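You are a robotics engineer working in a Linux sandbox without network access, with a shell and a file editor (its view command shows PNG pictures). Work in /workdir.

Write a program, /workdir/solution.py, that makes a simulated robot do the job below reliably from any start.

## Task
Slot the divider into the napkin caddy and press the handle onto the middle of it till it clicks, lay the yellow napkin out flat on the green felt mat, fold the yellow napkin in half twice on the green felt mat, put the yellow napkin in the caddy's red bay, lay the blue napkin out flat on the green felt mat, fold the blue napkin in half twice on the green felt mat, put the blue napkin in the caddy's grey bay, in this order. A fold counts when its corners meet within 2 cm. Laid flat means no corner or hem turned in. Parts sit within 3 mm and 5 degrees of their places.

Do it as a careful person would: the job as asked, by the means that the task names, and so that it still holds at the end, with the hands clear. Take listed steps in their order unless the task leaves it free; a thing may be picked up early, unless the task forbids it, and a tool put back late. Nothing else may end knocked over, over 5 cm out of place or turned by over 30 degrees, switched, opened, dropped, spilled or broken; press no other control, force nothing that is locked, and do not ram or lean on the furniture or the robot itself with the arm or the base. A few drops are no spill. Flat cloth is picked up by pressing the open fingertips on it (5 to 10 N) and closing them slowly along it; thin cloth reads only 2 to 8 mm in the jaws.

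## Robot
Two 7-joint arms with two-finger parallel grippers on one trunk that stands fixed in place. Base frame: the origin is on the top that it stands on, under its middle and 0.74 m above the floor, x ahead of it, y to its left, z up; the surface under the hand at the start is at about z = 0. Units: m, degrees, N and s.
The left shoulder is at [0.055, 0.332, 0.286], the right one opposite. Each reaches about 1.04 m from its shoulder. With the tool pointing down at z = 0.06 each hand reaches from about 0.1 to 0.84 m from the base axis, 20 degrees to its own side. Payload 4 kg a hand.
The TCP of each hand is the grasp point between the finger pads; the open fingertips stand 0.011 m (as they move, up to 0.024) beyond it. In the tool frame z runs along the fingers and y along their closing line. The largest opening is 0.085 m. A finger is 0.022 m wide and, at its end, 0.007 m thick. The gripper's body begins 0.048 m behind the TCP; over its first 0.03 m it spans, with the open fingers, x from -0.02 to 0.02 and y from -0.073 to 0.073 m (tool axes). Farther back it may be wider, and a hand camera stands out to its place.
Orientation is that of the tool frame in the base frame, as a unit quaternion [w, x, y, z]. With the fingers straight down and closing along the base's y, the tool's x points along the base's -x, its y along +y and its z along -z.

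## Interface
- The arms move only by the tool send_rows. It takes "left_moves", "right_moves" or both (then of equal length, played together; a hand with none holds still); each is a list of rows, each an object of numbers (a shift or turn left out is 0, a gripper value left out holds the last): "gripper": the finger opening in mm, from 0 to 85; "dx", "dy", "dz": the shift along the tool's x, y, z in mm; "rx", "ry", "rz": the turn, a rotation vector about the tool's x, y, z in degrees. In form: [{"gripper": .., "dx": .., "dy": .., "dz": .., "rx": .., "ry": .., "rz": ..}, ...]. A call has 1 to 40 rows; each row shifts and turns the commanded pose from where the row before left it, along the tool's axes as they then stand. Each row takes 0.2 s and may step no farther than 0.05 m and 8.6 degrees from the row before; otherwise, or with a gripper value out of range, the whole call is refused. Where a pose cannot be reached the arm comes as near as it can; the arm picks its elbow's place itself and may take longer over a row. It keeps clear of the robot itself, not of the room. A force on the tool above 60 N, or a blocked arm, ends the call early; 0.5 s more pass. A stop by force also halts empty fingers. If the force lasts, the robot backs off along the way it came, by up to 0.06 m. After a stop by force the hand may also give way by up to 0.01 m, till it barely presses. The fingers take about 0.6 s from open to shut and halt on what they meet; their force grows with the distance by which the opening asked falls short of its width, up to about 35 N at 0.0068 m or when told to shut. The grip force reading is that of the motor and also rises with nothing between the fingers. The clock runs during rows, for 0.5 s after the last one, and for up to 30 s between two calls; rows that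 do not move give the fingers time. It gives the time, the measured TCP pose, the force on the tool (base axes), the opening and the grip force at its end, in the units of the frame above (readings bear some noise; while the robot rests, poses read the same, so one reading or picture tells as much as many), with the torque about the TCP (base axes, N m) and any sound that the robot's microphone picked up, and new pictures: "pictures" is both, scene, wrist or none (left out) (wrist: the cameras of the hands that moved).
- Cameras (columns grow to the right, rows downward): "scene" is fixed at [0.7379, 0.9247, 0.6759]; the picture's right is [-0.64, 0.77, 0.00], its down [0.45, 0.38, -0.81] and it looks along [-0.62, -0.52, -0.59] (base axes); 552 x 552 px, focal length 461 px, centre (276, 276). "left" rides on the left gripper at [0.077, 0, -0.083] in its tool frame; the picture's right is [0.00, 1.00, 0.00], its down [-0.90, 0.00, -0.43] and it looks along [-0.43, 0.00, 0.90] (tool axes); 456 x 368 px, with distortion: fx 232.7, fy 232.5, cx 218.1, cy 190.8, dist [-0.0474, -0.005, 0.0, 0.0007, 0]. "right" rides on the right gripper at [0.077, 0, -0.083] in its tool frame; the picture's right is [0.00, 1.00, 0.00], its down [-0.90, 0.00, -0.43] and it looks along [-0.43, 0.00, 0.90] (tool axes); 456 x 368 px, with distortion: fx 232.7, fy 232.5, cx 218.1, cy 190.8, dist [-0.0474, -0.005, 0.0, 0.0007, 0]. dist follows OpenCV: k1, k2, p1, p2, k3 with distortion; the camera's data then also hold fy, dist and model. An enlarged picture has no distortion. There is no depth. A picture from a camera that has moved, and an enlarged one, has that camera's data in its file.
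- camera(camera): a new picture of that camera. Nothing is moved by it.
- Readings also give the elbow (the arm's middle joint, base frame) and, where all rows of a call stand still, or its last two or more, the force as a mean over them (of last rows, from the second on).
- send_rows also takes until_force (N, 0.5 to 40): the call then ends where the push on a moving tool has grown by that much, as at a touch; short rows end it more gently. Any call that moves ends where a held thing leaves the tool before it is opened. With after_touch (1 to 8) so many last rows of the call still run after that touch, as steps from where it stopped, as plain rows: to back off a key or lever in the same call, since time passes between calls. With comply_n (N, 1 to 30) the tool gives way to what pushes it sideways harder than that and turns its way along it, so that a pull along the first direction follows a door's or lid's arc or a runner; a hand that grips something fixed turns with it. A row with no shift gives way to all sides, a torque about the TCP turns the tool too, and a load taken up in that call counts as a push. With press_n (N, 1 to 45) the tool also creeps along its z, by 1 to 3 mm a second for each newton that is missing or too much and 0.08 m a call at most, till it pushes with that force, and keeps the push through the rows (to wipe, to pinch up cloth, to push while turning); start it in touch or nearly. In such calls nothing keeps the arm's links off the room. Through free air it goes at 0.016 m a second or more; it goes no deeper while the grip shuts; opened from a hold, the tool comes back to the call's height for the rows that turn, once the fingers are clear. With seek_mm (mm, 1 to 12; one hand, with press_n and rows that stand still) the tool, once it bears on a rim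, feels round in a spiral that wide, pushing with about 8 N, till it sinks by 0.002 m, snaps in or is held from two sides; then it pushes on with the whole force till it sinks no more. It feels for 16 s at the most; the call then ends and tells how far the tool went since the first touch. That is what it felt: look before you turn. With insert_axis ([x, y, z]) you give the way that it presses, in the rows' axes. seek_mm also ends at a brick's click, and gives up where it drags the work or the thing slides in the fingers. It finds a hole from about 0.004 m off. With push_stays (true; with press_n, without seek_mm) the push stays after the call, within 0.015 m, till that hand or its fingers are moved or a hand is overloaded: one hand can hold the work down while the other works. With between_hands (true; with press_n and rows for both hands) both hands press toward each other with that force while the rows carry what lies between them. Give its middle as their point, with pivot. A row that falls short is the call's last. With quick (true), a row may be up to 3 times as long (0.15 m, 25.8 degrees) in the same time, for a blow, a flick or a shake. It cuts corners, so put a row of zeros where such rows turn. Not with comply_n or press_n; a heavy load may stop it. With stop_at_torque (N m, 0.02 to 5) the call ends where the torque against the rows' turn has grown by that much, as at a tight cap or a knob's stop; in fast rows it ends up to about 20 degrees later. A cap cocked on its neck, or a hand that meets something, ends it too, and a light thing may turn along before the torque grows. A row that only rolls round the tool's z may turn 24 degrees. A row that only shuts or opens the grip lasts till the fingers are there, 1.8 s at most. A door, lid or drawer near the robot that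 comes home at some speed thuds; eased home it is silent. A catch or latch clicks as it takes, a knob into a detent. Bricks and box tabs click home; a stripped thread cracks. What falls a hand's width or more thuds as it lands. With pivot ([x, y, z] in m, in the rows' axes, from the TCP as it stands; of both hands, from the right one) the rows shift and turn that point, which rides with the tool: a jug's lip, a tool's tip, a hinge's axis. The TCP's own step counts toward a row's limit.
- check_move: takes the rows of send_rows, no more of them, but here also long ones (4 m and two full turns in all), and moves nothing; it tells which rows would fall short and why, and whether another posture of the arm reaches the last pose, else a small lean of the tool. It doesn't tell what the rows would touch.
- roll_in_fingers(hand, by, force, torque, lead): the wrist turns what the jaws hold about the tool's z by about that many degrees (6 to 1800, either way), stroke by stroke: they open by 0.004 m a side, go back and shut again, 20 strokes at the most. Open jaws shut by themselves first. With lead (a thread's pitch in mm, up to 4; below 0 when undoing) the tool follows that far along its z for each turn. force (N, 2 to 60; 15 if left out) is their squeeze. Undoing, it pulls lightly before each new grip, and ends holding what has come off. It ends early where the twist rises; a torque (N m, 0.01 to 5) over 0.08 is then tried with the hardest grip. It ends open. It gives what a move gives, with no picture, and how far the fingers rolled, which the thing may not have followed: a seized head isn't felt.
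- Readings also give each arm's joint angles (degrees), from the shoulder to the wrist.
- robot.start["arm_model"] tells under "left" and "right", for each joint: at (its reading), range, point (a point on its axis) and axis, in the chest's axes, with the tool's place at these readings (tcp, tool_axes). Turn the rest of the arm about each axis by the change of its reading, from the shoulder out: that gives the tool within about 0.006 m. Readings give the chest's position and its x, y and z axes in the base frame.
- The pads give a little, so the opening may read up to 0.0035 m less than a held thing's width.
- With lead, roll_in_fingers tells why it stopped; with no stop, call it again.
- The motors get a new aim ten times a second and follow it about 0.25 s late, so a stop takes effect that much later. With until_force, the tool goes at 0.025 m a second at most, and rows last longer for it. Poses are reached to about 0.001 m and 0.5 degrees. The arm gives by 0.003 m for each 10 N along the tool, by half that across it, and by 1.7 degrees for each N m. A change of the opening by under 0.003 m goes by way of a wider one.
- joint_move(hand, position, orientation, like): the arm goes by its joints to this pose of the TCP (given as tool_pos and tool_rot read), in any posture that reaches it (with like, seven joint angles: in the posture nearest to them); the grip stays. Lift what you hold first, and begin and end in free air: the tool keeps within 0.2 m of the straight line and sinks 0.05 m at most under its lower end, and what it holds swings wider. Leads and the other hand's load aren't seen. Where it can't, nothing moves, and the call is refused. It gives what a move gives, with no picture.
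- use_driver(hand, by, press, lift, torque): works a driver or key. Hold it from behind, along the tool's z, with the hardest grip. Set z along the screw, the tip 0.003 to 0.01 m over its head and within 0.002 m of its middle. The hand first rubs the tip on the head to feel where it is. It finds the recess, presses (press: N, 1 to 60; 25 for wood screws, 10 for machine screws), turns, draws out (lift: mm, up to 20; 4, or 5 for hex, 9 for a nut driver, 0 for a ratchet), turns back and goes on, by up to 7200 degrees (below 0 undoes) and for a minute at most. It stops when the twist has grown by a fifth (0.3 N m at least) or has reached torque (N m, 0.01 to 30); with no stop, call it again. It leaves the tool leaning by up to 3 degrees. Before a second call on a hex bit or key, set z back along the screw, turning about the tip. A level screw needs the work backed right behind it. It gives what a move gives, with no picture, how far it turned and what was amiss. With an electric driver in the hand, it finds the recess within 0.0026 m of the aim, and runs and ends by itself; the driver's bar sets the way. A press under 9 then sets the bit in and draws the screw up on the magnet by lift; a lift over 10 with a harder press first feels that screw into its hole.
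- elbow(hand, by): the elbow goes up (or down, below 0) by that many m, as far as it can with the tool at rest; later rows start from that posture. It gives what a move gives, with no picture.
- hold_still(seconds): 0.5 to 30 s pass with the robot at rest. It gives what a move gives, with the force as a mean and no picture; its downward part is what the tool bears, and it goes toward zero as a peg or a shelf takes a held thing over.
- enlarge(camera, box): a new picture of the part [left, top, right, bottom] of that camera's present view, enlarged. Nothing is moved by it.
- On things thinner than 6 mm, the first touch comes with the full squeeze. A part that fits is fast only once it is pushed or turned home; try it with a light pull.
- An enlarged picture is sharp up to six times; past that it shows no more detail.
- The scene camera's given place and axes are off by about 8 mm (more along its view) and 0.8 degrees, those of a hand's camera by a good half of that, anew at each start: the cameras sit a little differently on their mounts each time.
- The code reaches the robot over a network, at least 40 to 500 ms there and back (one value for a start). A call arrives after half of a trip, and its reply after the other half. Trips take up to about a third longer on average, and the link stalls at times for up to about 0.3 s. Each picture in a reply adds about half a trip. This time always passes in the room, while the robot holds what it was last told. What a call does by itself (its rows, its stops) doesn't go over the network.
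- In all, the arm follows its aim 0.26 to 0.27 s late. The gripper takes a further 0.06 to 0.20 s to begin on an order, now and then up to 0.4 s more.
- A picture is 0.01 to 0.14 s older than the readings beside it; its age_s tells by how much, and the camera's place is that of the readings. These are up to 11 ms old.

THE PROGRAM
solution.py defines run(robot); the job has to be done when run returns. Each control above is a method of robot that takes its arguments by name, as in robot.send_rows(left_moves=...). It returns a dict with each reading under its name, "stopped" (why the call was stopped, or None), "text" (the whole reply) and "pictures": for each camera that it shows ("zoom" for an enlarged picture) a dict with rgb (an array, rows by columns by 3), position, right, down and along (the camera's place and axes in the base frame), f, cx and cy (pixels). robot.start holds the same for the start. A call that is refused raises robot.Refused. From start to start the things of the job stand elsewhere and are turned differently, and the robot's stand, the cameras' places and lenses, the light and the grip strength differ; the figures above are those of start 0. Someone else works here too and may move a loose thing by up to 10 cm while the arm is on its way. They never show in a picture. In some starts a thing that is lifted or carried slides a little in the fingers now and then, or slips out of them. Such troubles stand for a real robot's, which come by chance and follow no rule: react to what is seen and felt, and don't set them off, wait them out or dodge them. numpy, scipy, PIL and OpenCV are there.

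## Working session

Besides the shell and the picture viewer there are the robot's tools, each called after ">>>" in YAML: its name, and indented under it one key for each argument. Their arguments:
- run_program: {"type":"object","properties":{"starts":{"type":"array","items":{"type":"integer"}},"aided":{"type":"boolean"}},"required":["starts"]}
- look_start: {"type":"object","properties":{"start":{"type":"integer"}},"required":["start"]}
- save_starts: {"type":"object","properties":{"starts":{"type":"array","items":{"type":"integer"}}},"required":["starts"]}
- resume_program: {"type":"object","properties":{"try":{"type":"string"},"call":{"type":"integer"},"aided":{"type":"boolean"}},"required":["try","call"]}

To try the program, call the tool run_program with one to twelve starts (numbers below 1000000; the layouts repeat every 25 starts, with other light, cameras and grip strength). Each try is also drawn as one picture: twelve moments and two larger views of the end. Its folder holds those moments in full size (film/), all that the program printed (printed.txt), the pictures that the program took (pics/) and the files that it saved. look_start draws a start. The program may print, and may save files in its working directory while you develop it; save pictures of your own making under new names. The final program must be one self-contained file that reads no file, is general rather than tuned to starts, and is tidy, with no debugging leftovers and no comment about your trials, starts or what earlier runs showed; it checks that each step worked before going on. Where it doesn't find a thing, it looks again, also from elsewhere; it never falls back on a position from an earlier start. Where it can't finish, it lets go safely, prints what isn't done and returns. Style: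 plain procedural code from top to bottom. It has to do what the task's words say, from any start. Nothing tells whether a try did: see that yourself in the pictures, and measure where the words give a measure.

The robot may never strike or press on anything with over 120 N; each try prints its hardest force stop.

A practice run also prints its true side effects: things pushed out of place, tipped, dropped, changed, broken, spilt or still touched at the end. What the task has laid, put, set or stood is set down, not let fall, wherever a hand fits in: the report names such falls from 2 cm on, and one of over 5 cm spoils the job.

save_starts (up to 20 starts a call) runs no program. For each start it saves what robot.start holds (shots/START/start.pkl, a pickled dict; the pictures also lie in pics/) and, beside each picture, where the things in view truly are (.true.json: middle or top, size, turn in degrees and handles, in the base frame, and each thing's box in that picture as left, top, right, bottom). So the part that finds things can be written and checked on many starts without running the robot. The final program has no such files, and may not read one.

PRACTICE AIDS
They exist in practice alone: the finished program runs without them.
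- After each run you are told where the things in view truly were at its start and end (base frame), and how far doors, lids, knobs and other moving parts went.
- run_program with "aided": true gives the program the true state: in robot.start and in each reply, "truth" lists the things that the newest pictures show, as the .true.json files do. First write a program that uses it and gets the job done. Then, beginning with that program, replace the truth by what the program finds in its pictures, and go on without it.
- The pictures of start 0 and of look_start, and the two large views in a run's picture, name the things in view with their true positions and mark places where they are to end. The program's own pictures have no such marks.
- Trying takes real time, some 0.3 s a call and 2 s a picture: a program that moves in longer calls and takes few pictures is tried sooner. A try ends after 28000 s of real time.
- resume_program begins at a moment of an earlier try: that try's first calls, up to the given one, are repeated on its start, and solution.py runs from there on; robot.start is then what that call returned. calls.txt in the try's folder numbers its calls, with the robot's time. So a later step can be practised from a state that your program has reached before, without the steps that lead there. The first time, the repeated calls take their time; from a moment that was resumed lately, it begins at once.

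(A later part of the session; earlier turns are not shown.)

View /workdir/view/a.png

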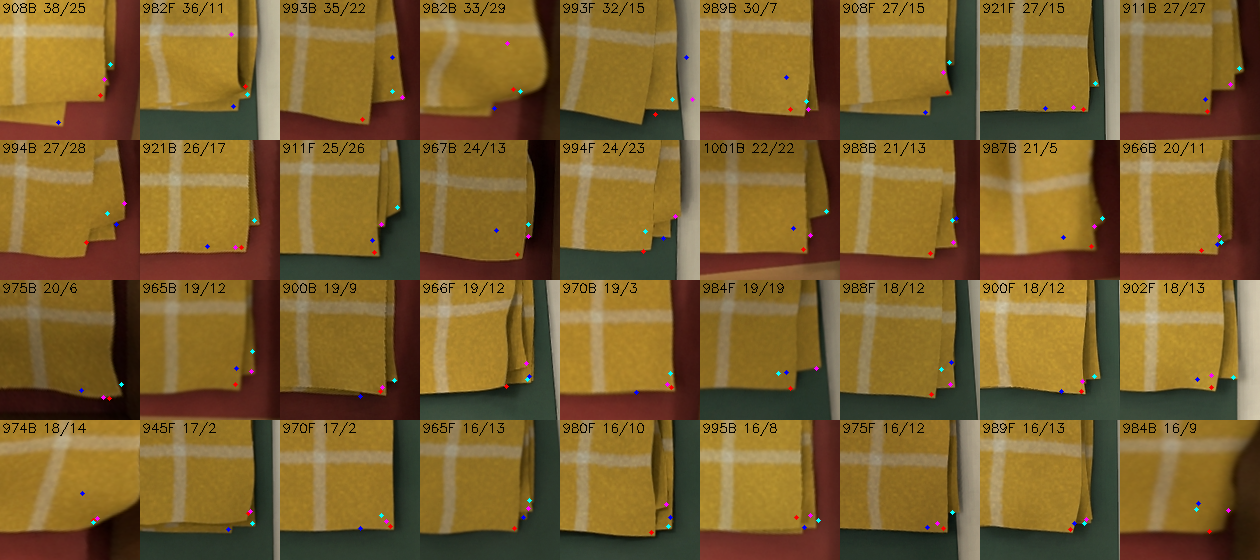

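```bash
cd /workdir && cat src/70_fold.py
```

```text
# ---------------------------------------------------------------- folding

# How a napkin that hangs by its middle line is laid down: the fingertips' way from where its hems end up, and their height.
FOLDING_ARC = [(-0.06, 0.125), (0, 0.107), (0.05, 0.082), (0.09, 0.045), (0.116, 0.014), (0.14, 0.014), (0.14, 0.07)]
# How a folded napkin is drawn into its bay and left: the fingertips' way from where they let go, their height, and the fingers' pitch.
STOWING_ARC = [(-0.18, 0.225, 0), (-0.18, 0.15, 0), (-0.092, 0.114, 10), (-0.018, 0.061, 20), (0, 0.018, 20), (0.008, 0.055, 12), (0.008, 0.13, 0)]
# How far a folded napkin has to jut out over the table's edge for a finger to get under it, and how far that finger keeps from the edge.
OVERHANG, CLAMP_GAP = 0.027, 0.004
# A napkin that is folded once or twice is held this far off its middle, toward its loose corners, so that they do not flop over.
OFF_MIDDLE = {1: 0.022, 2: 0.032}


def planned(*request):
    cost, ways = fit_ways(*request)
    dev_log("plan", sys._getframe(1).f_code.co_name, cost, *[np.round(np.array(w)[[0, -1], 3:]).astype(int).tolist() for w in (ways or {}).values()])  # DEV
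    if cost > 100:
        raise Setback("the napkin or its place is out of reach")
    return ways


def rectangle_of(napkin, course):
    """The middle, heading and half sizes (along and across that heading) of the rectangle that fits the outline."""
    line = napkin["outline"][::2]
    middle, _, angle = cv2.minAreaRect((line * 1000).astype(np.float32))
    middle, course = np.array(middle) / 1000, course + wrap(angle - course, 90)

    def misses(x):
        return (np.abs((line - x[:2]) @ turn("z", 500 * x[2])[:2, :2]) - x[3:]).max(1)

    half = np.abs((line - middle) @ turn("z", course)[:2, :2]).max(0)
    x = least_squares(misses, np.r_[middle, course / 500, half], loss="soft_l1", f_scale=0.002).x
    return x[:2], 500 * x[2], x[3:]


def lies_folded(napkin, folds, course):
    """Whether the napkin is folded so many times, edge on edge. Its loose corners lie ahead and to the left, looking along course."""
    middle, course, half = rectangle_of(napkin, course)
    axes = turn("z", course)[:2, :2].T
    corners = middle + (half * [[1, 1], [-1, 1], [-1, -1], [1, -1]]) @ axes
    gap = np.linalg.norm(np.linspace(corners, np.roll(corners, -1, 0), 12).reshape(-1, 1, 2) - napkin["outline"], axis=2).min(1).max()
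    if folds == 1:
        dev_log("NOTE", "rect", *(2000 * half).round().astype(int), "g%d" % (1000 * gap))  # DEV
        return gap < 0.016 and np.all(np.abs(2 * half - (SIDE - 0.004, SIDE / 2 - 0.005)) < (0.012, 0.0065))
    # The stripes tell how far the top layer's corner lies back from those under it.
    insets = np.arange(0.022, 0.07, CELL)
    paleness = value_at(napkin, "paleness", corners[0] - np.stack(np.meshgrid(insets, insets), -1) @ axes)
    back = np.hypot(*[insets[ndimage.gaussian_filter1d(paleness.mean(axis), 2).argmax()] - FIRST_STRIPE for axis in (0, 1)])
    dev_log("NOTE", "rect", *(2000 * half).round().astype(int), "g%d" % (1000 * gap), "b%d" % (1000 * back))  # DEV
    return gap < 0.0092 and back < 0.0175 and np.abs(2 * half - SIDE / 2 + 0.001).max() < 0.0065


def first_fold(square):
    """Lift the flat napkin by its middle line and lay it down doubled, so that one end juts out over the table's edge."""
    # The upper layer runs ahead a little as it is laid, most at the far end, so the fold is set off toward it.
    middle, line = square.mean(0) - (0.002, 0), 89.3 + wrap(heading(square[1] - square[0]), 90)
    hem = np.array([STATE["front"] + OVERHANG - 0.003 - SIDE / 2, STATE["mat"][0][1] - 0.032])
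    places = [(middle, z, line, 0) for z in (MAT_TOP, 0.07, 0.15)] + [((middle + hem) / 2 + (0, 0.025), 0.155, 45, 12)]
    places += [(hem - (0, ahead), z, 0, np.interp(ahead, (0, 0.1), (25, 0))) for ahead, z in FOLDING_ARC]
    wanted = {hand: [stance(xy + sign * (SIDE / 2 - (0.021 if i else 0.019)) * toward(yaw), z, yaw, (0, lean))
                     for i, (xy, z, yaw, lean) in enumerate(places)] for hand, sign in zip(HANDS, (1, -1))}
    ways = planned(wanted, [(0, 15, 0), (5, 15, 10)] + [(10, 20, 20)] * 5 + [(8, 20, 15), (5, 20, 10), (8, 20, 10), (8, 20, 15)])
    pinch(ways, 50)
    move(stages(ways, 1, 5), step=0.02, settle=4)
    check_hold(HANDS)
    move(stages(ways, 5, -2), step=0.015)
    check_hold(HANDS)
    let_go(stages(ways, -2))
    return hem - (0, 0.066)


def by_lower_tip(xy, z, pitch, mm):
    """The stance of a hand that is pitched toward -x and open by so many mm, with its lower fingertip at a given place."""
    lower = stance(xy, z, 90, (-pitch, 0))
    return drawn_back(lower - np.r_[pose_of(lower)[1][:, 1], 0, 0, 0] * mm / 2000, -0.013 * (mm / 85) ** 2)


def lift_from_edge(y, lift, flips=(0, 180)):
    """Reach under the part that juts out, so as to take all its layers as they lie, and lift it through these places (x, z, pitch)."""
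    wanted = [by_lower_tip((STATE["front"] + x, y), z, pitch, mm) for x, z, pitch, mm in (
        (0.055, 0.05, 40, 80), (0.05, -0.04, 45, 80), (CLAMP_GAP, -0.04, 50, 80), (CLAMP_GAP, 0.005, 50, 80), (CLAMP_GAP, 0.007, 45, 0))]
    wanted += [by_lower_tip((x, y), z, pitch, 0) for x, z, pitch in lift]
    ways = planned({"left": wanted}, [(0, 0, 0)] * 5 + [(0, 5, 5)] * len(lift), flips)
    travel({"left": ways["left"][0], "right": REST["right"]}, grip=80, settle=0)
    move(stages(ways, 1, 4), step=0.012)
    move(stages(ways, 4, 5), step=0.005, grip=(80, 0), settle=3)
    dev_log("NOTE", "W", opening("left")); dev_snap("shut", [STATE["front"], y, 0], 0.09)  # DEV
    check_hold(ways)
    move(stages(ways, 5), step=0.018, settle=4)
    check_hold(ways)


def front_end(colour, expected):
    """The napkin's end toward the table's edge (x near its loose corners, y at its middle), as the scene camera sees it past the hand."""
    napkin = napkin_in(close_up("scene", square_round(expected - (0.03, 0), 0.11, 0)), colour, expected, 0.15, MAT_TOP + 0.003,
                       square_round(expected - (0.03, 0), 0.095, 0))
    dev_napkin("half", napkin, colour, tips=[]); dev_truth(colour + " napkin", "HALF")  # DEV
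    if napkin is not None:
        line = napkin["outline"]
        x = np.percentile(np.r_[0, line[np.abs(line[:, 1] - expected[1] - 0.032) < 0.016, 0]], 80)
        sides = line[np.abs(line[:, 0] - x + 0.025) < 0.01, 1]
        seen = np.array([x, (sides.max(initial=-1) + sides.min(initial=1)) / 2])
        dev_log("NOTE", "end", *(1000 * (seen - expected)).astype(int), int(1000 * np.ptp(sides)))  # DEV
        if np.linalg.norm(seen - expected) < 0.035:
            return seen
    return expected


def second_fold(colour, napkin):
    """Lift the doubled napkin by the end that juts out, lay its other half on the mat, and bring the held end back over it."""
    def ways_along(arc, slacks):
        wanted = [by_lower_tip(end + (-back, aside), z, pitch, mm) + (0, 0, 0, twist, 0, 0) for back, aside, z, pitch, mm, twist in arc]
        return planned({"left": wanted}, slacks, [180 * (present("left")[3] < 0)])

    middle, _, half = rectangle_of(napkin, 0)
    end, front = np.array([STATE["mat"][0][0] + 0.163, middle[1]]), STATE["front"]
    depth = middle[0] - half[0] + SIDE + 0.003 - front - CLAMP_GAP
    hang = SIDE - depth
    dev_log("NOTE", "depth", int(1000 * depth))  # DEV
    lift_from_edge(middle[1] + OFF_MIDDLE[1], [(front + 0.02, 0.06, 45), (front + 0.02, 0.16, 30)])
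    # The loose end is lowered past the table's edge and drawn up over it, so that its two layers land flat and together.
    # Held off its middle it hangs askew, and so it is drawn askew.
    edge, off = end[0] - front, OFF_MIDDLE[1]
    arc = [(back, off * (back - 0.095) / (hang - SIDE / 2), hang - sunk, pitch, 0, twist) for back, sunk, pitch, twist in (
        (edge - 0.03, -0.025, 0, 0), (edge - 0.035, 0.06, 0, 20), (edge + 0.03, 0.062, 8, 20), (edge + 0.11, 0.093, 18, 10), (0.164, 0.118, 25, 0))]
    ways = ways_along(arc, [(0, 5, 5)] * 5)
    move(stages(ways, 0, 1), step=0.025, settle=4)
    move(stages(ways, 1), step=0.015)
    check_hold(ways)
    end = front_end(colour, end + 0.005) + (-0.0035, 0.003)
    arc = [(0.145, off / 2, 0.1, 25, 0, 0)] + [(back, off, z, pitch, mm, 0) for back, z, pitch, mm in (
        (0.085, 0.085, 30, 0), (depth + 0.012, 0.04, 40, 0), (depth, 0.016, 45, 0), (depth, 0.016, 45, 24), (-0.02, 0.015, 45, 24), (-0.03, 0.06, 45, 24))]
    ways = ways_along(arc, [(0, 5, 5)] * 3 + [(0, 0, 0)] * 4)
    move(stages(ways, 0, 4), step=0.015)
    check_hold(ways)
    move(stages(ways, 4, 5), step=0.005, grip=(0, 24))
    move(stages(ways, 5), step=0.015, settle=0)
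    return end - (0.066, 0)


# ---------------------------------------------------------------- stowing

def push_to_edge(colour, napkin):
    """Push the folded napkin by its fold till its open end juts out over the table's edge. Gives the middle of that end."""
    middle, course, half = rectangle_of(napkin, 0)
    goal = np.array([STATE["front"] + OVERHANG + 0.005, middle[1]])
    start, end = middle - (half[0] + 0.01) * toward(course), goal - (2 * half[0], 0)
    stops = ((start, MAT_TOP, course), (start, 0.06, course), (end, MAT_TOP, 0))
    way = planned({"left": [stance(xy, z, yaw, -20 * toward(yaw)) for xy, z, yaw in stops]}, [(0, 5, 0)] * 3)["left"]
    touch_down({"left": way}, 70, 4)
    move({"left": [present("left", way[0][3]) + way[2] - way[0]]}, step=0.007, press_n=4)
    dev_log("NOTE", "ov", *dev_overhang(colour))  # DEV
    for least, less in ((0.004, 0), (0.009, 0.003)):
        short = (goal - front_end(colour, goal - (0.01, 0)))[0]
        if short < least:
            break
        shift(["left"], (min(short, 0.02) - less, 0, 0), step=0.005, press_n=4)
    dev_snap("pushed", np.r_[STATE["front"] - 0.03, middle[1], 0.0], 0.1)  # DEV
    move({"left": [present("left") + np.r_[-back, 0, up, 0, 0, 0] for back, up in ((0.005, 0.003), (0.03, 0.006), (0.03, 0.06))]}, step=0.015)
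    dev_log("NOTE", "PU", dev_pairs(colour)[-1], "ov", *dev_overhang(colour))  # DEV
    return front_end(colour, goal)


def bay_of(colour):
    """The middle of a napkin's bay, and the heading on which the divider lies to its left."""
    middle, axes = STATE["caddy"]
    outward = (1 if colour == "yellow" else -1) * axes[:2, 0]
    return middle[:2] + BAY_MIDDLE * outward, wrap(heading(outward) + 90)


def plan_stowing(colour, flips):
    bay, course = bay_of(colour)
    aside = OFF_MIDDLE[2] * toward(course + 90)
    end, way = bay + 0.029 * toward(course) + aside, unit(0.055 * toward(course) + aside)
    return planned({"left": [stance(end + s * way, z, course + 90, -pitch * toward(course)) for s, z, pitch in STOWING_ARC]},
                   [(5, 10, 16)] * 3 + [(0, 6, 10)] * 4, flips)


def stow(colour, napkin):
    """Lift the folded napkin by its open end, draw it in over the caddy's rim and lay it on the bay's floor, the same side up."""
    above = plan_stowing(colour, (0, 180))["left"][0]
    flips = [180 * (abs(wrap(above[3] - bay_of(colour)[1] - 90)) > 90)]
    lift = [(STATE["front"] - back, z, pitch) for back, z, pitch in ((0.015, 0.05, 40), (0.06, 0.1, 15), (0.09, 0.13, 0), (0.1, 0.19, 0))]
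    lift_from_edge(push_to_edge(colour, napkin)[1] + OFF_MIDDLE[2], lift, flips)
    travel({"left": above}, step=0.025, settle=4)
    dev_snap("hang", present("left")[:3] - 0.07 * UP, 0.13); dev_log("NOTE", "H", dev_pairs(colour)[-1], opening("left")); dev_mark("hang")  # DEV
    check_hold(["left"])
    refind_caddy([close_up("scene", corners_of(STATE["caddy"], CADDY_HALF + 0.03)), snapshot("left")])
    ways = plan_stowing(colour, flips)
    move(stages(ways, 0, -2), step=0.015)
    dev_snap("laid", np.r_[bay_of(colour)[0], 0.02], 0.12); dev_log("NOTE", "L", dev_pairs(colour)[-1])  # DEV
    check_hold(ways)
    let_go(stages(ways, -2))


def look_into_bay(colour):
    """What lies of the napkin on its bay's floor, or None."""
    bay = bay_of(colour)[0]
    floor = corners_of((np.r_[bay, FLOOR], STATE["caddy"][1]), np.array([BAY_HALF - 0.002, BAY_HALF - 0.002, 0]))
    look_down("left", bay, 0.32)
    return napkin_in(close_up("left", square_round(bay, 0.1, FLOOR)), colour, bay, 0.2, FLOOR + 0.004, floor)


def fetch_back(napkin):
    """Take a napkin that lies untidily in its bay out again. Gives its middle and the way it trails."""
    cost, act = min((plan_trail("left", {"grasp": napkin["middle"], "inward": toward(yaw)}) for yaw in (0, -90, 180)), key=lambda plan: plan[0])
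    if cost > 100:
        raise Setback("the napkin in the bay is out of reach")
    return act()
```

```bash
cd /workdir && cat src/60_spread.py src/80_run.py
```

```text
# ---------------------------------------------------------------- laying a napkin out flat

PINCH_MM = 44
LAYING_SLACK = [(18, 22, 22)] * 4 + [(18, 22, 18)] * 2


def stages(ways, first, last=None):
    return {hand: way[first:last] for hand, way in ways.items()}


def press_down(hands, press):
    for _ in range(5):
        send({hand: [{"dz": 0.0}] * 3 for hand in hands}, press_n=press)
        if all(STATE["reply"][hand + "_contact_force"][2] > 0.6 * press for hand in hands):
            return
    raise Setback("the fingertips felt no table")


def touch_down(ways, width, press):
    """Come down from the second stance of each way to the first, and press there; a hand without a way keeps aside."""
    travel({hand: ways[hand][1] if hand in ways else REST[hand] for hand in HANDS}, grip=width, settle=0)
    move({hand: [way[0] + np.r_[up * UP, 0, 0, 0] for up in (0.03, 0.003)] for hand, way in ways.items()}, step=0.02, settle=1)
    press_down(ways, press)


def check_hold(hands):
    for hand in hands:
        if opening(hand) < 0.0006:
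            raise Setback(f"the {hand} hand has no cloth")


def pinch(ways, width=PINCH_MM):
    """Press the open fingertips on the cloth and shut them along it; a hand that gets too little tries again, wider and harder."""
    def shut(hands, mm, press):
        rows = [{"gripper": float(left)} for left in np.linspace(mm, 0, round(mm / 12) + 1)[1:]] + [{"dz": 0.0}]
        send(dict.fromkeys(hands, rows), press_n=press)

    touch_down(ways, width, 6)
    shut(ways, width, 6)
    empty = [hand for hand in ways if opening(hand) < 0.0014]
    if empty:
        dev_log("NOTE", "again", *[opening(h) for h in empty])  # DEV
        set_grip(empty, 10, 0)
        shift(empty, 0.015 * UP, step=0.005, grip=(10, width + 12))
        move({hand: [ways[hand][0] + np.r_[0.002 * UP, 0, 0, 0]] for hand in empty}, step=0.005, settle=1)
        press_down(empty, 9)
        shut(empty, width + 12, 9)
    check_hold(ways)


def let_go(ways, width=28):
    """Open a little and leave the cloth by these ways."""
    set_grip(ways, width)
    move(ways, step=0.018, settle=0)


def flat_middle():
    """Where the flat napkin's middle belongs: on the mat, and with its corners clear of the left column."""
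    mat, column = STATE["mat"][0], STATE["shoulder"]["left"]
    return np.array([max(mat[0] + 0.015, column[0] + 0.19), np.clip(column[1] + 0.058, mat[1] - 0.033, mat[1])])


def laying_stances(span, way, skew, yaws):
    """Both hands' stances from holding the cloth up to leaving it, drawn along x (way: +1 or -1) over the mat."""
    mat, home = STATE["mat"][0], flat_middle()
    depth = np.interp(span, (0.25, 0.3), (0.25, 0.22))
    if way < 0:
        start, end, low = STATE["front"] + 0.032, max(home[0] - 0.105, mat[0] + 0.165 - depth), depth - 0.03
    else:
        start, end, low = home[0] - 0.095, STATE["front"] - 0.021, depth - 0.002
    y = home[1] - 0.005 - max(0, 0.122 - span / 2)
    path = ((start, depth + 0.04), (start, low), ((start + end) / 2, low / 2 + 0.015 * way), (end - way * 0.04, 0.03), (end, 0.012), (end + 0.005, 0.08))
    return {hand: [stance((x + max(0, sign * skew), y + sign * np.sqrt(span ** 2 - skew ** 2) / 2), z, yaws[hand]) for x, z in path]
            for hand, sign in (("left", 1), ("right", -1))}


def plan_pair(points, body, skew, flawed):
    """The ways on which two hands pinch these points (left, right), lift the napkin and lay it down; skew sets the left ahead.

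    A flawed napkin is turned over, so that what was tucked under comes to lie on top.
    """
    line, middle = points[0] - points[1], np.mean(points, 0)
    swing, span = wrap(90 - np.degrees(skew / 0.3) - heading(line)), np.linalg.norm(line) - 0.012
    if abs(swing) > 115 or span < 0.09:
        return np.inf, None
    by_front = (body - middle) @ toward(heading(line) - 90) < 0
    way = 1 if skew == 0 and by_front != flawed else -1
    wanted = laying_stances(span, way, skew, dict.fromkeys(HANDS, heading(line) + swing))
    hang = (wanted["left"][0] + wanted["right"][0])[:2] / 2
    for hand, point, sign in zip(HANDS, points, (1, -1)):
        wanted[hand][:0] = [stance(point, MAT_TOP, heading(line))] + [
            stance(middle + k * (hang - middle) + sign * span / 2 * toward(heading(line) + k * swing), z, heading(line) + k * swing)
            for k, z in ((0, 0.09), (0.45, 0.24))]
    cost, ways = fit_ways(wanted, [(10, 18, 0), (12, 20, 10), (18, 22, 22)] + LAYING_SLACK)
    return cost + abs(swing) / 60, lambda: spread_by_pair(ways, way, skew, flawed)


def spread_by_pair(ways, way, skew, tug):
    """Lift the napkin by two points, draw it taut (with a tug, to free a caught hem) and lay it down. Gives its middle and the way it trails."""
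    pinch(ways)
    move(stages(ways, 1, 4), step=0.03)
    check_hold(HANDS)
    line = (present("left") - present("right"))[:3]
    slack = (0.3 if skew or tug else 0.245) - np.linalg.norm(line)
    if slack > 0.02 and abs(force_on("left")[1] - force_on("right")[1]) < 3:
        shift(["left"], slack * unit(line), step=0.0025, until_force=4.5 if tug else 2, settle=0)
        span = np.linalg.norm((present("left") - present("right"))[:3]) - 0.008
        ways = fit_ways(laying_stances(span, way, skew, {hand: ways[hand][3][3] for hand in HANDS}), LAYING_SLACK, (0,))[1] or ways
    dev_snap("hang", np.r_[(ways["left"][-6] + ways["right"][-6])[:2] / 2, 0.16], 0.2)  # DEV
    check_hold(HANDS)
    move(stages(ways, -6, -1), step=0.025)
    check_hold(HANDS)
    let_go(stages(ways, -1))
    return (ways["left"][-2] + ways["right"][-2])[:2] / 2 - (0.11 * way, 0), np.array([-way, 0])


def plan_trail(hand, tip):
    """The way on which one hand lifts the napkin clear by a tip and trails it out."""
    grasp, mat, sign = stance(tip["grasp"], MAT_TOP, heading(tip["inward"])), STATE["mat"][0], 1 if hand == "left" else -1
    end = np.array([mat[0] / 2 + 0.19, mat[1] - 0.07 + sign * 0.2])
    twist = np.clip(wrap(-90 * sign - grasp[3]), -70, 70)
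    wanted = [grasp, at_height(grasp, 0.12)] + [stance(end - (0, sign * back), z, grasp[3] + twist)
                                                for back, z in ((0.2, 0.36), (0.4, 0.36), (0.21, 0.17), (0.05, 0.025), (0, 0.012), (0, 0.08))]
    cost, ways = fit_ways({hand: wanted}, [(20, 20, 0), (25, 20, 20)] + [(40, 30, 30)] * 3 + [(40, 20, 20)] * 3)
    return cost, lambda: trail(ways, end, np.array([0, -sign]))


def trail(ways, end, back):
    """Gives the napkin's middle and the way it trails."""
    pinch(ways)
    move(stages(ways, 1, 4), step=0.035, settle=3)
    check_hold(ways)
    move(stages(ways, 4, -1), step=0.03)
    check_hold(ways)
    let_go(stages(ways, -1))
    return end + 0.17 * back, back


def moves_for(napkin, tips, spot, tangled):
    """The moves that may open the napkin further: their worth, the points they pinch, and their planners.

    Trailed by any tip, a heap ends in one of its own corners. Laid down by the far end and a point
    beside that corner, it shows a whole hem in one layer. Laid down by that hem, it lies open.
    Where a spot is given, the hem that is nearest to it is worth most. A tangle is pulled apart by its ends.
    """
    line, body, moves = napkin["outline"], napkin["middle"], []

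    def pair(worth, a, b, skew):
        flawed = tangled or spot is not None
        worth *= 1 if spot is None else np.interp(np.linalg.norm((a + b) / 2 - spot), (0.06, 0.2), (5, 1))
        moves.append((worth, [a, b], [lambda: plan_pair([a, b], body, skew, flawed), lambda: plan_pair([b, a], body, -skew, flawed)]))

    for tip in tips:
        moves.append((0.2 * tip["score"], [tip["grasp"]], [lambda hand=hand, tip=tip: plan_trail(hand, tip) for hand in HANDS]))
        far = max(tips, key=lambda other: np.linalg.norm(other["at"] - tip["at"]))
        axis = far["at"] - tip["at"]
        pair(tangled * np.interp(np.linalg.norm(axis), (0.15, 0.26), (0.2, 0.25)), tip["grasp"], far["grasp"], 0.04)
        for side in (1, -1):
            beside = line[(tip["index"] + side * 75) % len(line)]
            aside = abs((beside - tip["at"]) @ toward(heading(axis) + 90))
            worth = tip["score"] * np.interp(np.linalg.norm(axis), (0.26, 0.31), (0, 1)) * np.interp(aside, (0.015, 0.06), (0.2, 0.35))
            worth *= napkin["area"] < 0.8 * SIDE ** 2
            pair(worth, beside + 0.016 * inward_at(napkin, beside) + 0.008 * unit(axis), far["grasp"], 0.06)
        for other in tips:
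            hem, chord = np.roll(line, -tip["index"], 0)[:(other["index"] - tip["index"]) % len(line)], other["at"] - tip["at"]
            worth = np.interp(np.linalg.norm(chord), (0.205, 0.255, 0.283, 0.3), (0, 1, 1, 0))
            worth *= np.interp(np.abs((hem - tip["at"]) @ toward(heading(chord) + 90)).max(initial=0), (0.018, 0.04), (1, 0))
            worth *= np.interp([tip["angle"], other["angle"]], (52, 74, 115, 150), (0, 1, 1, 0.5)).prod()
            pair(1.3 * worth * np.sqrt(tip["score"] * other["score"]), tip["grasp"], other["grasp"], 0)
    return moves


def open_up(napkin, memory, spot):
    """Make the most promising move that is within reach."""
    tips = tips_of(napkin)
    if tips and memory["trailed"] is not None:
        max(tips, key=lambda tip: tip["at"] @ memory["trailed"])["score"] = 1.0

    def free(point):
        return (clearance(np.r_[point, 0]) > 0.035 and point[0] < STATE["front"] - 0.013
                and np.linalg.norm(napkin["others"] - point, axis=1).min(initial=1) > 0.033)

    def repeats(points):
        return sum(len(tried) == len(points) and np.abs(np.subtract(tried, points)).max() < 0.025 for tried in memory["tried"][-3:])

    tangled = [len(points) for points in memory["tried"][-2:]] == [1, 1] and np.ptp(napkin["outline"], axis=0).max() < 0.28
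    moves = [(worth * 0.4 ** repeats(points), points, planners)
             for worth, points, planners in moves_for(napkin, tips, spot, tangled) if worth > 0 and all(map(free, points))]
    for worth, points, planners in sorted(moves, key=lambda entry: -entry[0])[:14]:
        cost, act = min((planner() for planner in planners), key=lambda plan: plan[0])
        dev_log("choice", worth, points, cost)  # DEV
        if cost < 60:
            dev_napkin("pick", napkin, DEV["colour"], points, tips)  # DEV
            memory["tried"].append(points)
            near, trailed = act()
            memory.update(near=near, trailed=trailed, slides=0)
            return
    raise Setback("no tip of the napkin is within reach")


def square_round_napkin(napkin):
    """The corners of the square that the napkin would fill if it lay flat, and how far and where the cloth falls short of it."""
    line = napkin["outline"][::4]

    def misses(x):
        beyond = np.abs((line - x[:2]) @ turn("z", 500 * x[2])[:2, :2]).max(1) - SIDE / 2
        return np.r_[beyond, np.repeat(np.maximum(beyond, 0), 3)]

    middle, _, angle = cv2.minAreaRect((line * 1000).astype(np.float32))
    x = least_squares(misses, np.r_[np.array(middle) / 1000, angle / 500], loss="soft_l1", f_scale=0.002).x
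    square = x[:2] + SIDE / np.sqrt(2) * toward(500 * x[2] + np.arange(45, 360, 90)).T
    rim = np.linspace(square, np.roll(square, -1, 0), 20).reshape(-1, 2)
    gaps = np.linalg.norm(rim[:, None] - np.r_[napkin["outline"], napkin["others"]], axis=2).min(1)
    bare = (gaps > 0.7 * gaps.max()) & (np.linalg.norm(rim - rim[gaps.argmax()], axis=1) < 0.08)
    return square, gaps.max(), rim[bare].mean(0)


def plan_slide(paths, yaws):
    stops = ((0, 0.06), (0, MAT_TOP), (1, MAT_TOP), (1, 0.06))
    return min((fit_ways({hand: [stance(path[i], z, yaw) for i, z in stops] for hand, path in paths.items()}, [(40, 20, 15)] * 4)
                for yaw in yaws), key=lambda plan: plan[0])


def slide(plans, press, holding=None):
    """Press the fingertips down and draw them along the table, by the cheapest of these plans; one hand may be holding still."""
    cost, ways = min(plans, key=lambda plan: plan[0])
    dev_log("slide", cost, press)  # DEV
    if ways is None:
        raise Setback("that part of the napkin is out of reach")
    touch_down({hand: way[1::-1] for hand, way in ways.items()}, 0, press)
    if holding:
        send({holding: [{"dz": 0.0}] * 4}, press_n=3 * press, push_stays=True)
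    move({hand: [present(hand, way[1][3]) + way[2] - way[1]] for hand, way in ways.items() if hand != holding},
         step=0.007, press_n=press, settle=0)
    move(stages(ways, 3), step=0.02, settle=0)


def well_inside(napkin, point):
    """The place nearest to a point where the shut fingertips stand wholly on the cloth and over the table."""
    inner = cv2.erode(napkin["mask"].astype(np.uint8), cv2.getStructuringElement(cv2.MORPH_ELLIPSE, (37, 27)))
    inner = napkin["origin"] + CELL * np.argwhere(inner)[:, ::-1]
    inner = inner[inner[:, 0] < STATE["front"] - 0.018]
    return inner[np.linalg.norm(inner - point, axis=1).argmin()]


def stroke_out(napkin, bare):
    """Hold the napkin down with one hand, and with the other stroke a turned-in flap out toward the place that it leaves bare."""
    crease = napkin["outline"][np.linalg.norm(napkin["outline"] - bare, axis=1).argmin()]
    out = -inward_at(napkin, crease)
    path = crease - (0.008 + 0.5 * np.linalg.norm(bare - crease)) * out, bare + 0.025 * out
    hand, sign = ("left", 1) if bare[1] > napkin["middle"][1] else ("right", -1)
    hold = well_inside(napkin, crease - 0.07 * out - (0, sign * 0.16))
    dev_napkin("stroke", napkin, DEV["colour"], [*path, hold], [])  # DEV
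    slide([plan_slide({hand: path, OTHER[hand]: (hold, hold)}, heading(out) + np.array([90, 0]))], 3, OTHER[hand])


def smooth(napkin, square):
    """Draw the napkin to or fro by two corners, spreading them: wrinkles come out, and what is tucked under rolls out behind."""
    home = flat_middle()
    stops = {-1: home[0] - SIDE / 2 + 0.016, 1: STATE["front"] - 0.018}
    way = 1 if square[:, 0].mean() < (stops[1] + stops[-1]) / 2 else -1
    starts = [well_inside(napkin, square[np.argmax(square @ (way, sign))]) for sign in (1, -1)]
    span = np.linalg.norm(starts[0] - starts[1])
    span += np.clip(0.6 * (SIDE - 0.023 - span), 0, 0.03)
    dev_napkin("slide", napkin, DEV["colour"], [*square, *starts], [])  # DEV
    side = home[1] - SIDE / 2 + 0.013
    slide([plan_slide({"left": (starts[0], (stops[way], side + span)), "right": (starts[1], (stops[way], side))}, (0, 90))], 3.5)


def flatten_once(napkin, memory):
    """Give the napkin's corners if it lies flat on the mat, or else make one move toward that."""
    square, gap, bare = square_round_napkin(napkin)
    share = napkin["area"] / SIDE ** 2
    dev_log("share", share, "gap", gap, "off", beyond_mat(square).max(), "whole", napkin["whole"])  # DEV
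    slides, on_mat = memory["slides"], beyond_mat(square).max() < 0.012
    if gap < np.interp(slides, (1, 4), (0.007, 0.009)) and share > 0.93 and on_mat and slides:
        dev_napkin("flat", napkin, DEV["colour"], square, [])  # DEV
        return square
    if gap > 0.075 or share < 0.62 or slides >= (6 if gap < 0.012 else 5 if gap < 0.045 else 3) + (not on_mat):
        # A flaw that sliding has not cured is lifted by the hem beside it and by the hem across from it, in turn.
        beside = 2 * square.mean(0) - bare if memory["lifts"] % 2 else bare
        memory["lifts"] += slides > 0
        open_up(napkin, memory, beside if slides and share > 0.78 else None)
        return None
    memory.update(slides=slides + 1, trailed=None, near=flat_middle() + (0.02, 0))
    if slides in (2, 3) and 0.009 < gap < 0.045 and flat_middle()[0] - SIDE / 2 + 0.012 < bare[0] < STATE["front"] - 0.016:
        memory["slides"] = 4
        stroke_out(napkin, bare)
    else:
        smooth(napkin, square)
    return None


# ---------------------------------------------------------------- the job

def clear_hands():
    """Set down over the table what the hands hold, let go of it, lift them, and untwist an arm that has strayed from its posture."""
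    holding = [hand for hand in HANDS if STATE["grip"][hand] == 0 and opening(hand) > 0.0005]
    back = max([0] + [present(hand)[0] - STATE["mat"][0][0] - 0.1 for hand in holding if present(hand)[2] > 0.05])
    if back > 0 and STATE["fitted"] == 2:
        play({hand: track_through([present(hand), present(hand) - [back, 0, 0, 0, 0, 0]]) for hand in HANDS}, step=0.02)
    if holding:
        play({hand: track_through([present(hand), at_height(present(hand), min(0.015, present(hand)[2]))]) for hand in holding},
             step=0.005, until_force=6)
    for hand in HANDS:
        if STATE["grip"][hand] == 0:
            set_grip([hand], min(85, 1000 * opening(hand) + 25))
    play({hand: track_through([present(hand), at_height(present(hand), max(0.16, present(hand)[2]))]) for hand in HANDS}, step=0.02)
    for hand, sign in zip(HANDS, (-1, 1)):
        angles, (pos, rot) = STATE["reply"][hand + "_joint angles"], pose_of(REST[hand])
        if angles[1] < -5 or abs(angles[2]) > 75:
            like = np.insert(joints_at(hand, (pos, rot)), 2, 0) * [sign, 1, sign, 1, sign, 1, sign]
            STATE["reply"] = STATE["robot"].joint_move(hand=hand, position=pos.tolist(), like=like.tolist(),
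                                                       orientation=np.roll(Rotation.from_matrix(rot).as_quat(), 1).tolist())
            STATE["aim"][hand] = measured(hand)


def attempt(step, *arguments):
    """What a step gives, or None if it meets a setback; then the hands let go."""
    try:
        return step(*arguments)
    except (Setback, STATE["robot"].Refused) as setback:
        dev_error()  # DEV
        print("Setback:", setback)
    for _ in range(3):
        try:
            clear_hands()
            break
        except (Setback, STATE["robot"].Refused) as setback:
            dev_error()  # DEV
            print("Setback while letting go:", setback)
    return None


def succeeds(step, *arguments):
    """Try a step a few times, each time from a new look."""
    return any(attempt(lambda: step(*arguments) or True) for _ in range(5))


def advance(colour, memory):
    """Look at a napkin and do what comes next for it. Gives True once it lies folded in its bay."""
    DEV["colour"] = colour  # DEV
    if memory["stage"] == 3:
        napkin = look_into_bay(colour)
        dev_bay(colour, napkin)  # DEV
        if napkin is not None and lies_folded(napkin, 2, bay_of(colour)[1]):
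            return True
        memory["near"], memory["trailed"] = (None, None) if napkin is None else fetch_back(napkin)
        memory.update(stage=2, slides=0)
    near, memory["near"] = memory["near"], None
    napkin = look_at_napkin(colour, near)
    memory["near"] = napkin["middle"]
    dev_look(colour, napkin, memory)  # DEV
    if memory["stage"] >= 2 and lies_folded(napkin, 2, 0):
        memory["stage"] = 3
        stow(colour, napkin)
    elif memory["stage"] >= 1 and lies_folded(napkin, 1, 0) and napkin["outline"][:, 0].max() > STATE["front"] + 0.01:
        memory["stage"] = 2
        memory["near"] = second_fold(colour, napkin)
    else:
        memory["stage"] = 0
        square = flatten_once(napkin, memory)
        if square is not None:
            memory["stage"] = 1
            memory["near"] = first_fold(square)
    return False


def fold_and_stow(colour):
    memory = {"stage": 0, "near": None, "trailed": None, "tried": [], "slides": 0, "lifts": 0}
    memory = STATE.setdefault("memory " + colour, memory)  # DEV
    return any(attempt(advance, colour, memory) for _ in range(80))


def run(robot):
    begin(robot)
    steps = [("find the mat and the caddy", succeeds, survey), ("slot in the divider", succeeds, slot_divider),
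             ("press on the handle", succeeds, press_handle)]
    steps += [(f"lay out, fold and stow the {colour} napkin", fold_and_stow, colour) for colour in NAPKINS]
    for i, (_, do, what) in enumerate(steps):
        if not do(what):
            print("Not done:", "; ".join(name for name, _, _ in steps[i:]))
            break
        dev_mark("step%d" % i)  # DEV
    else:
        print("The caddy is assembled and both napkins lie folded in their bays.")
    attempt(travel, REST)
```

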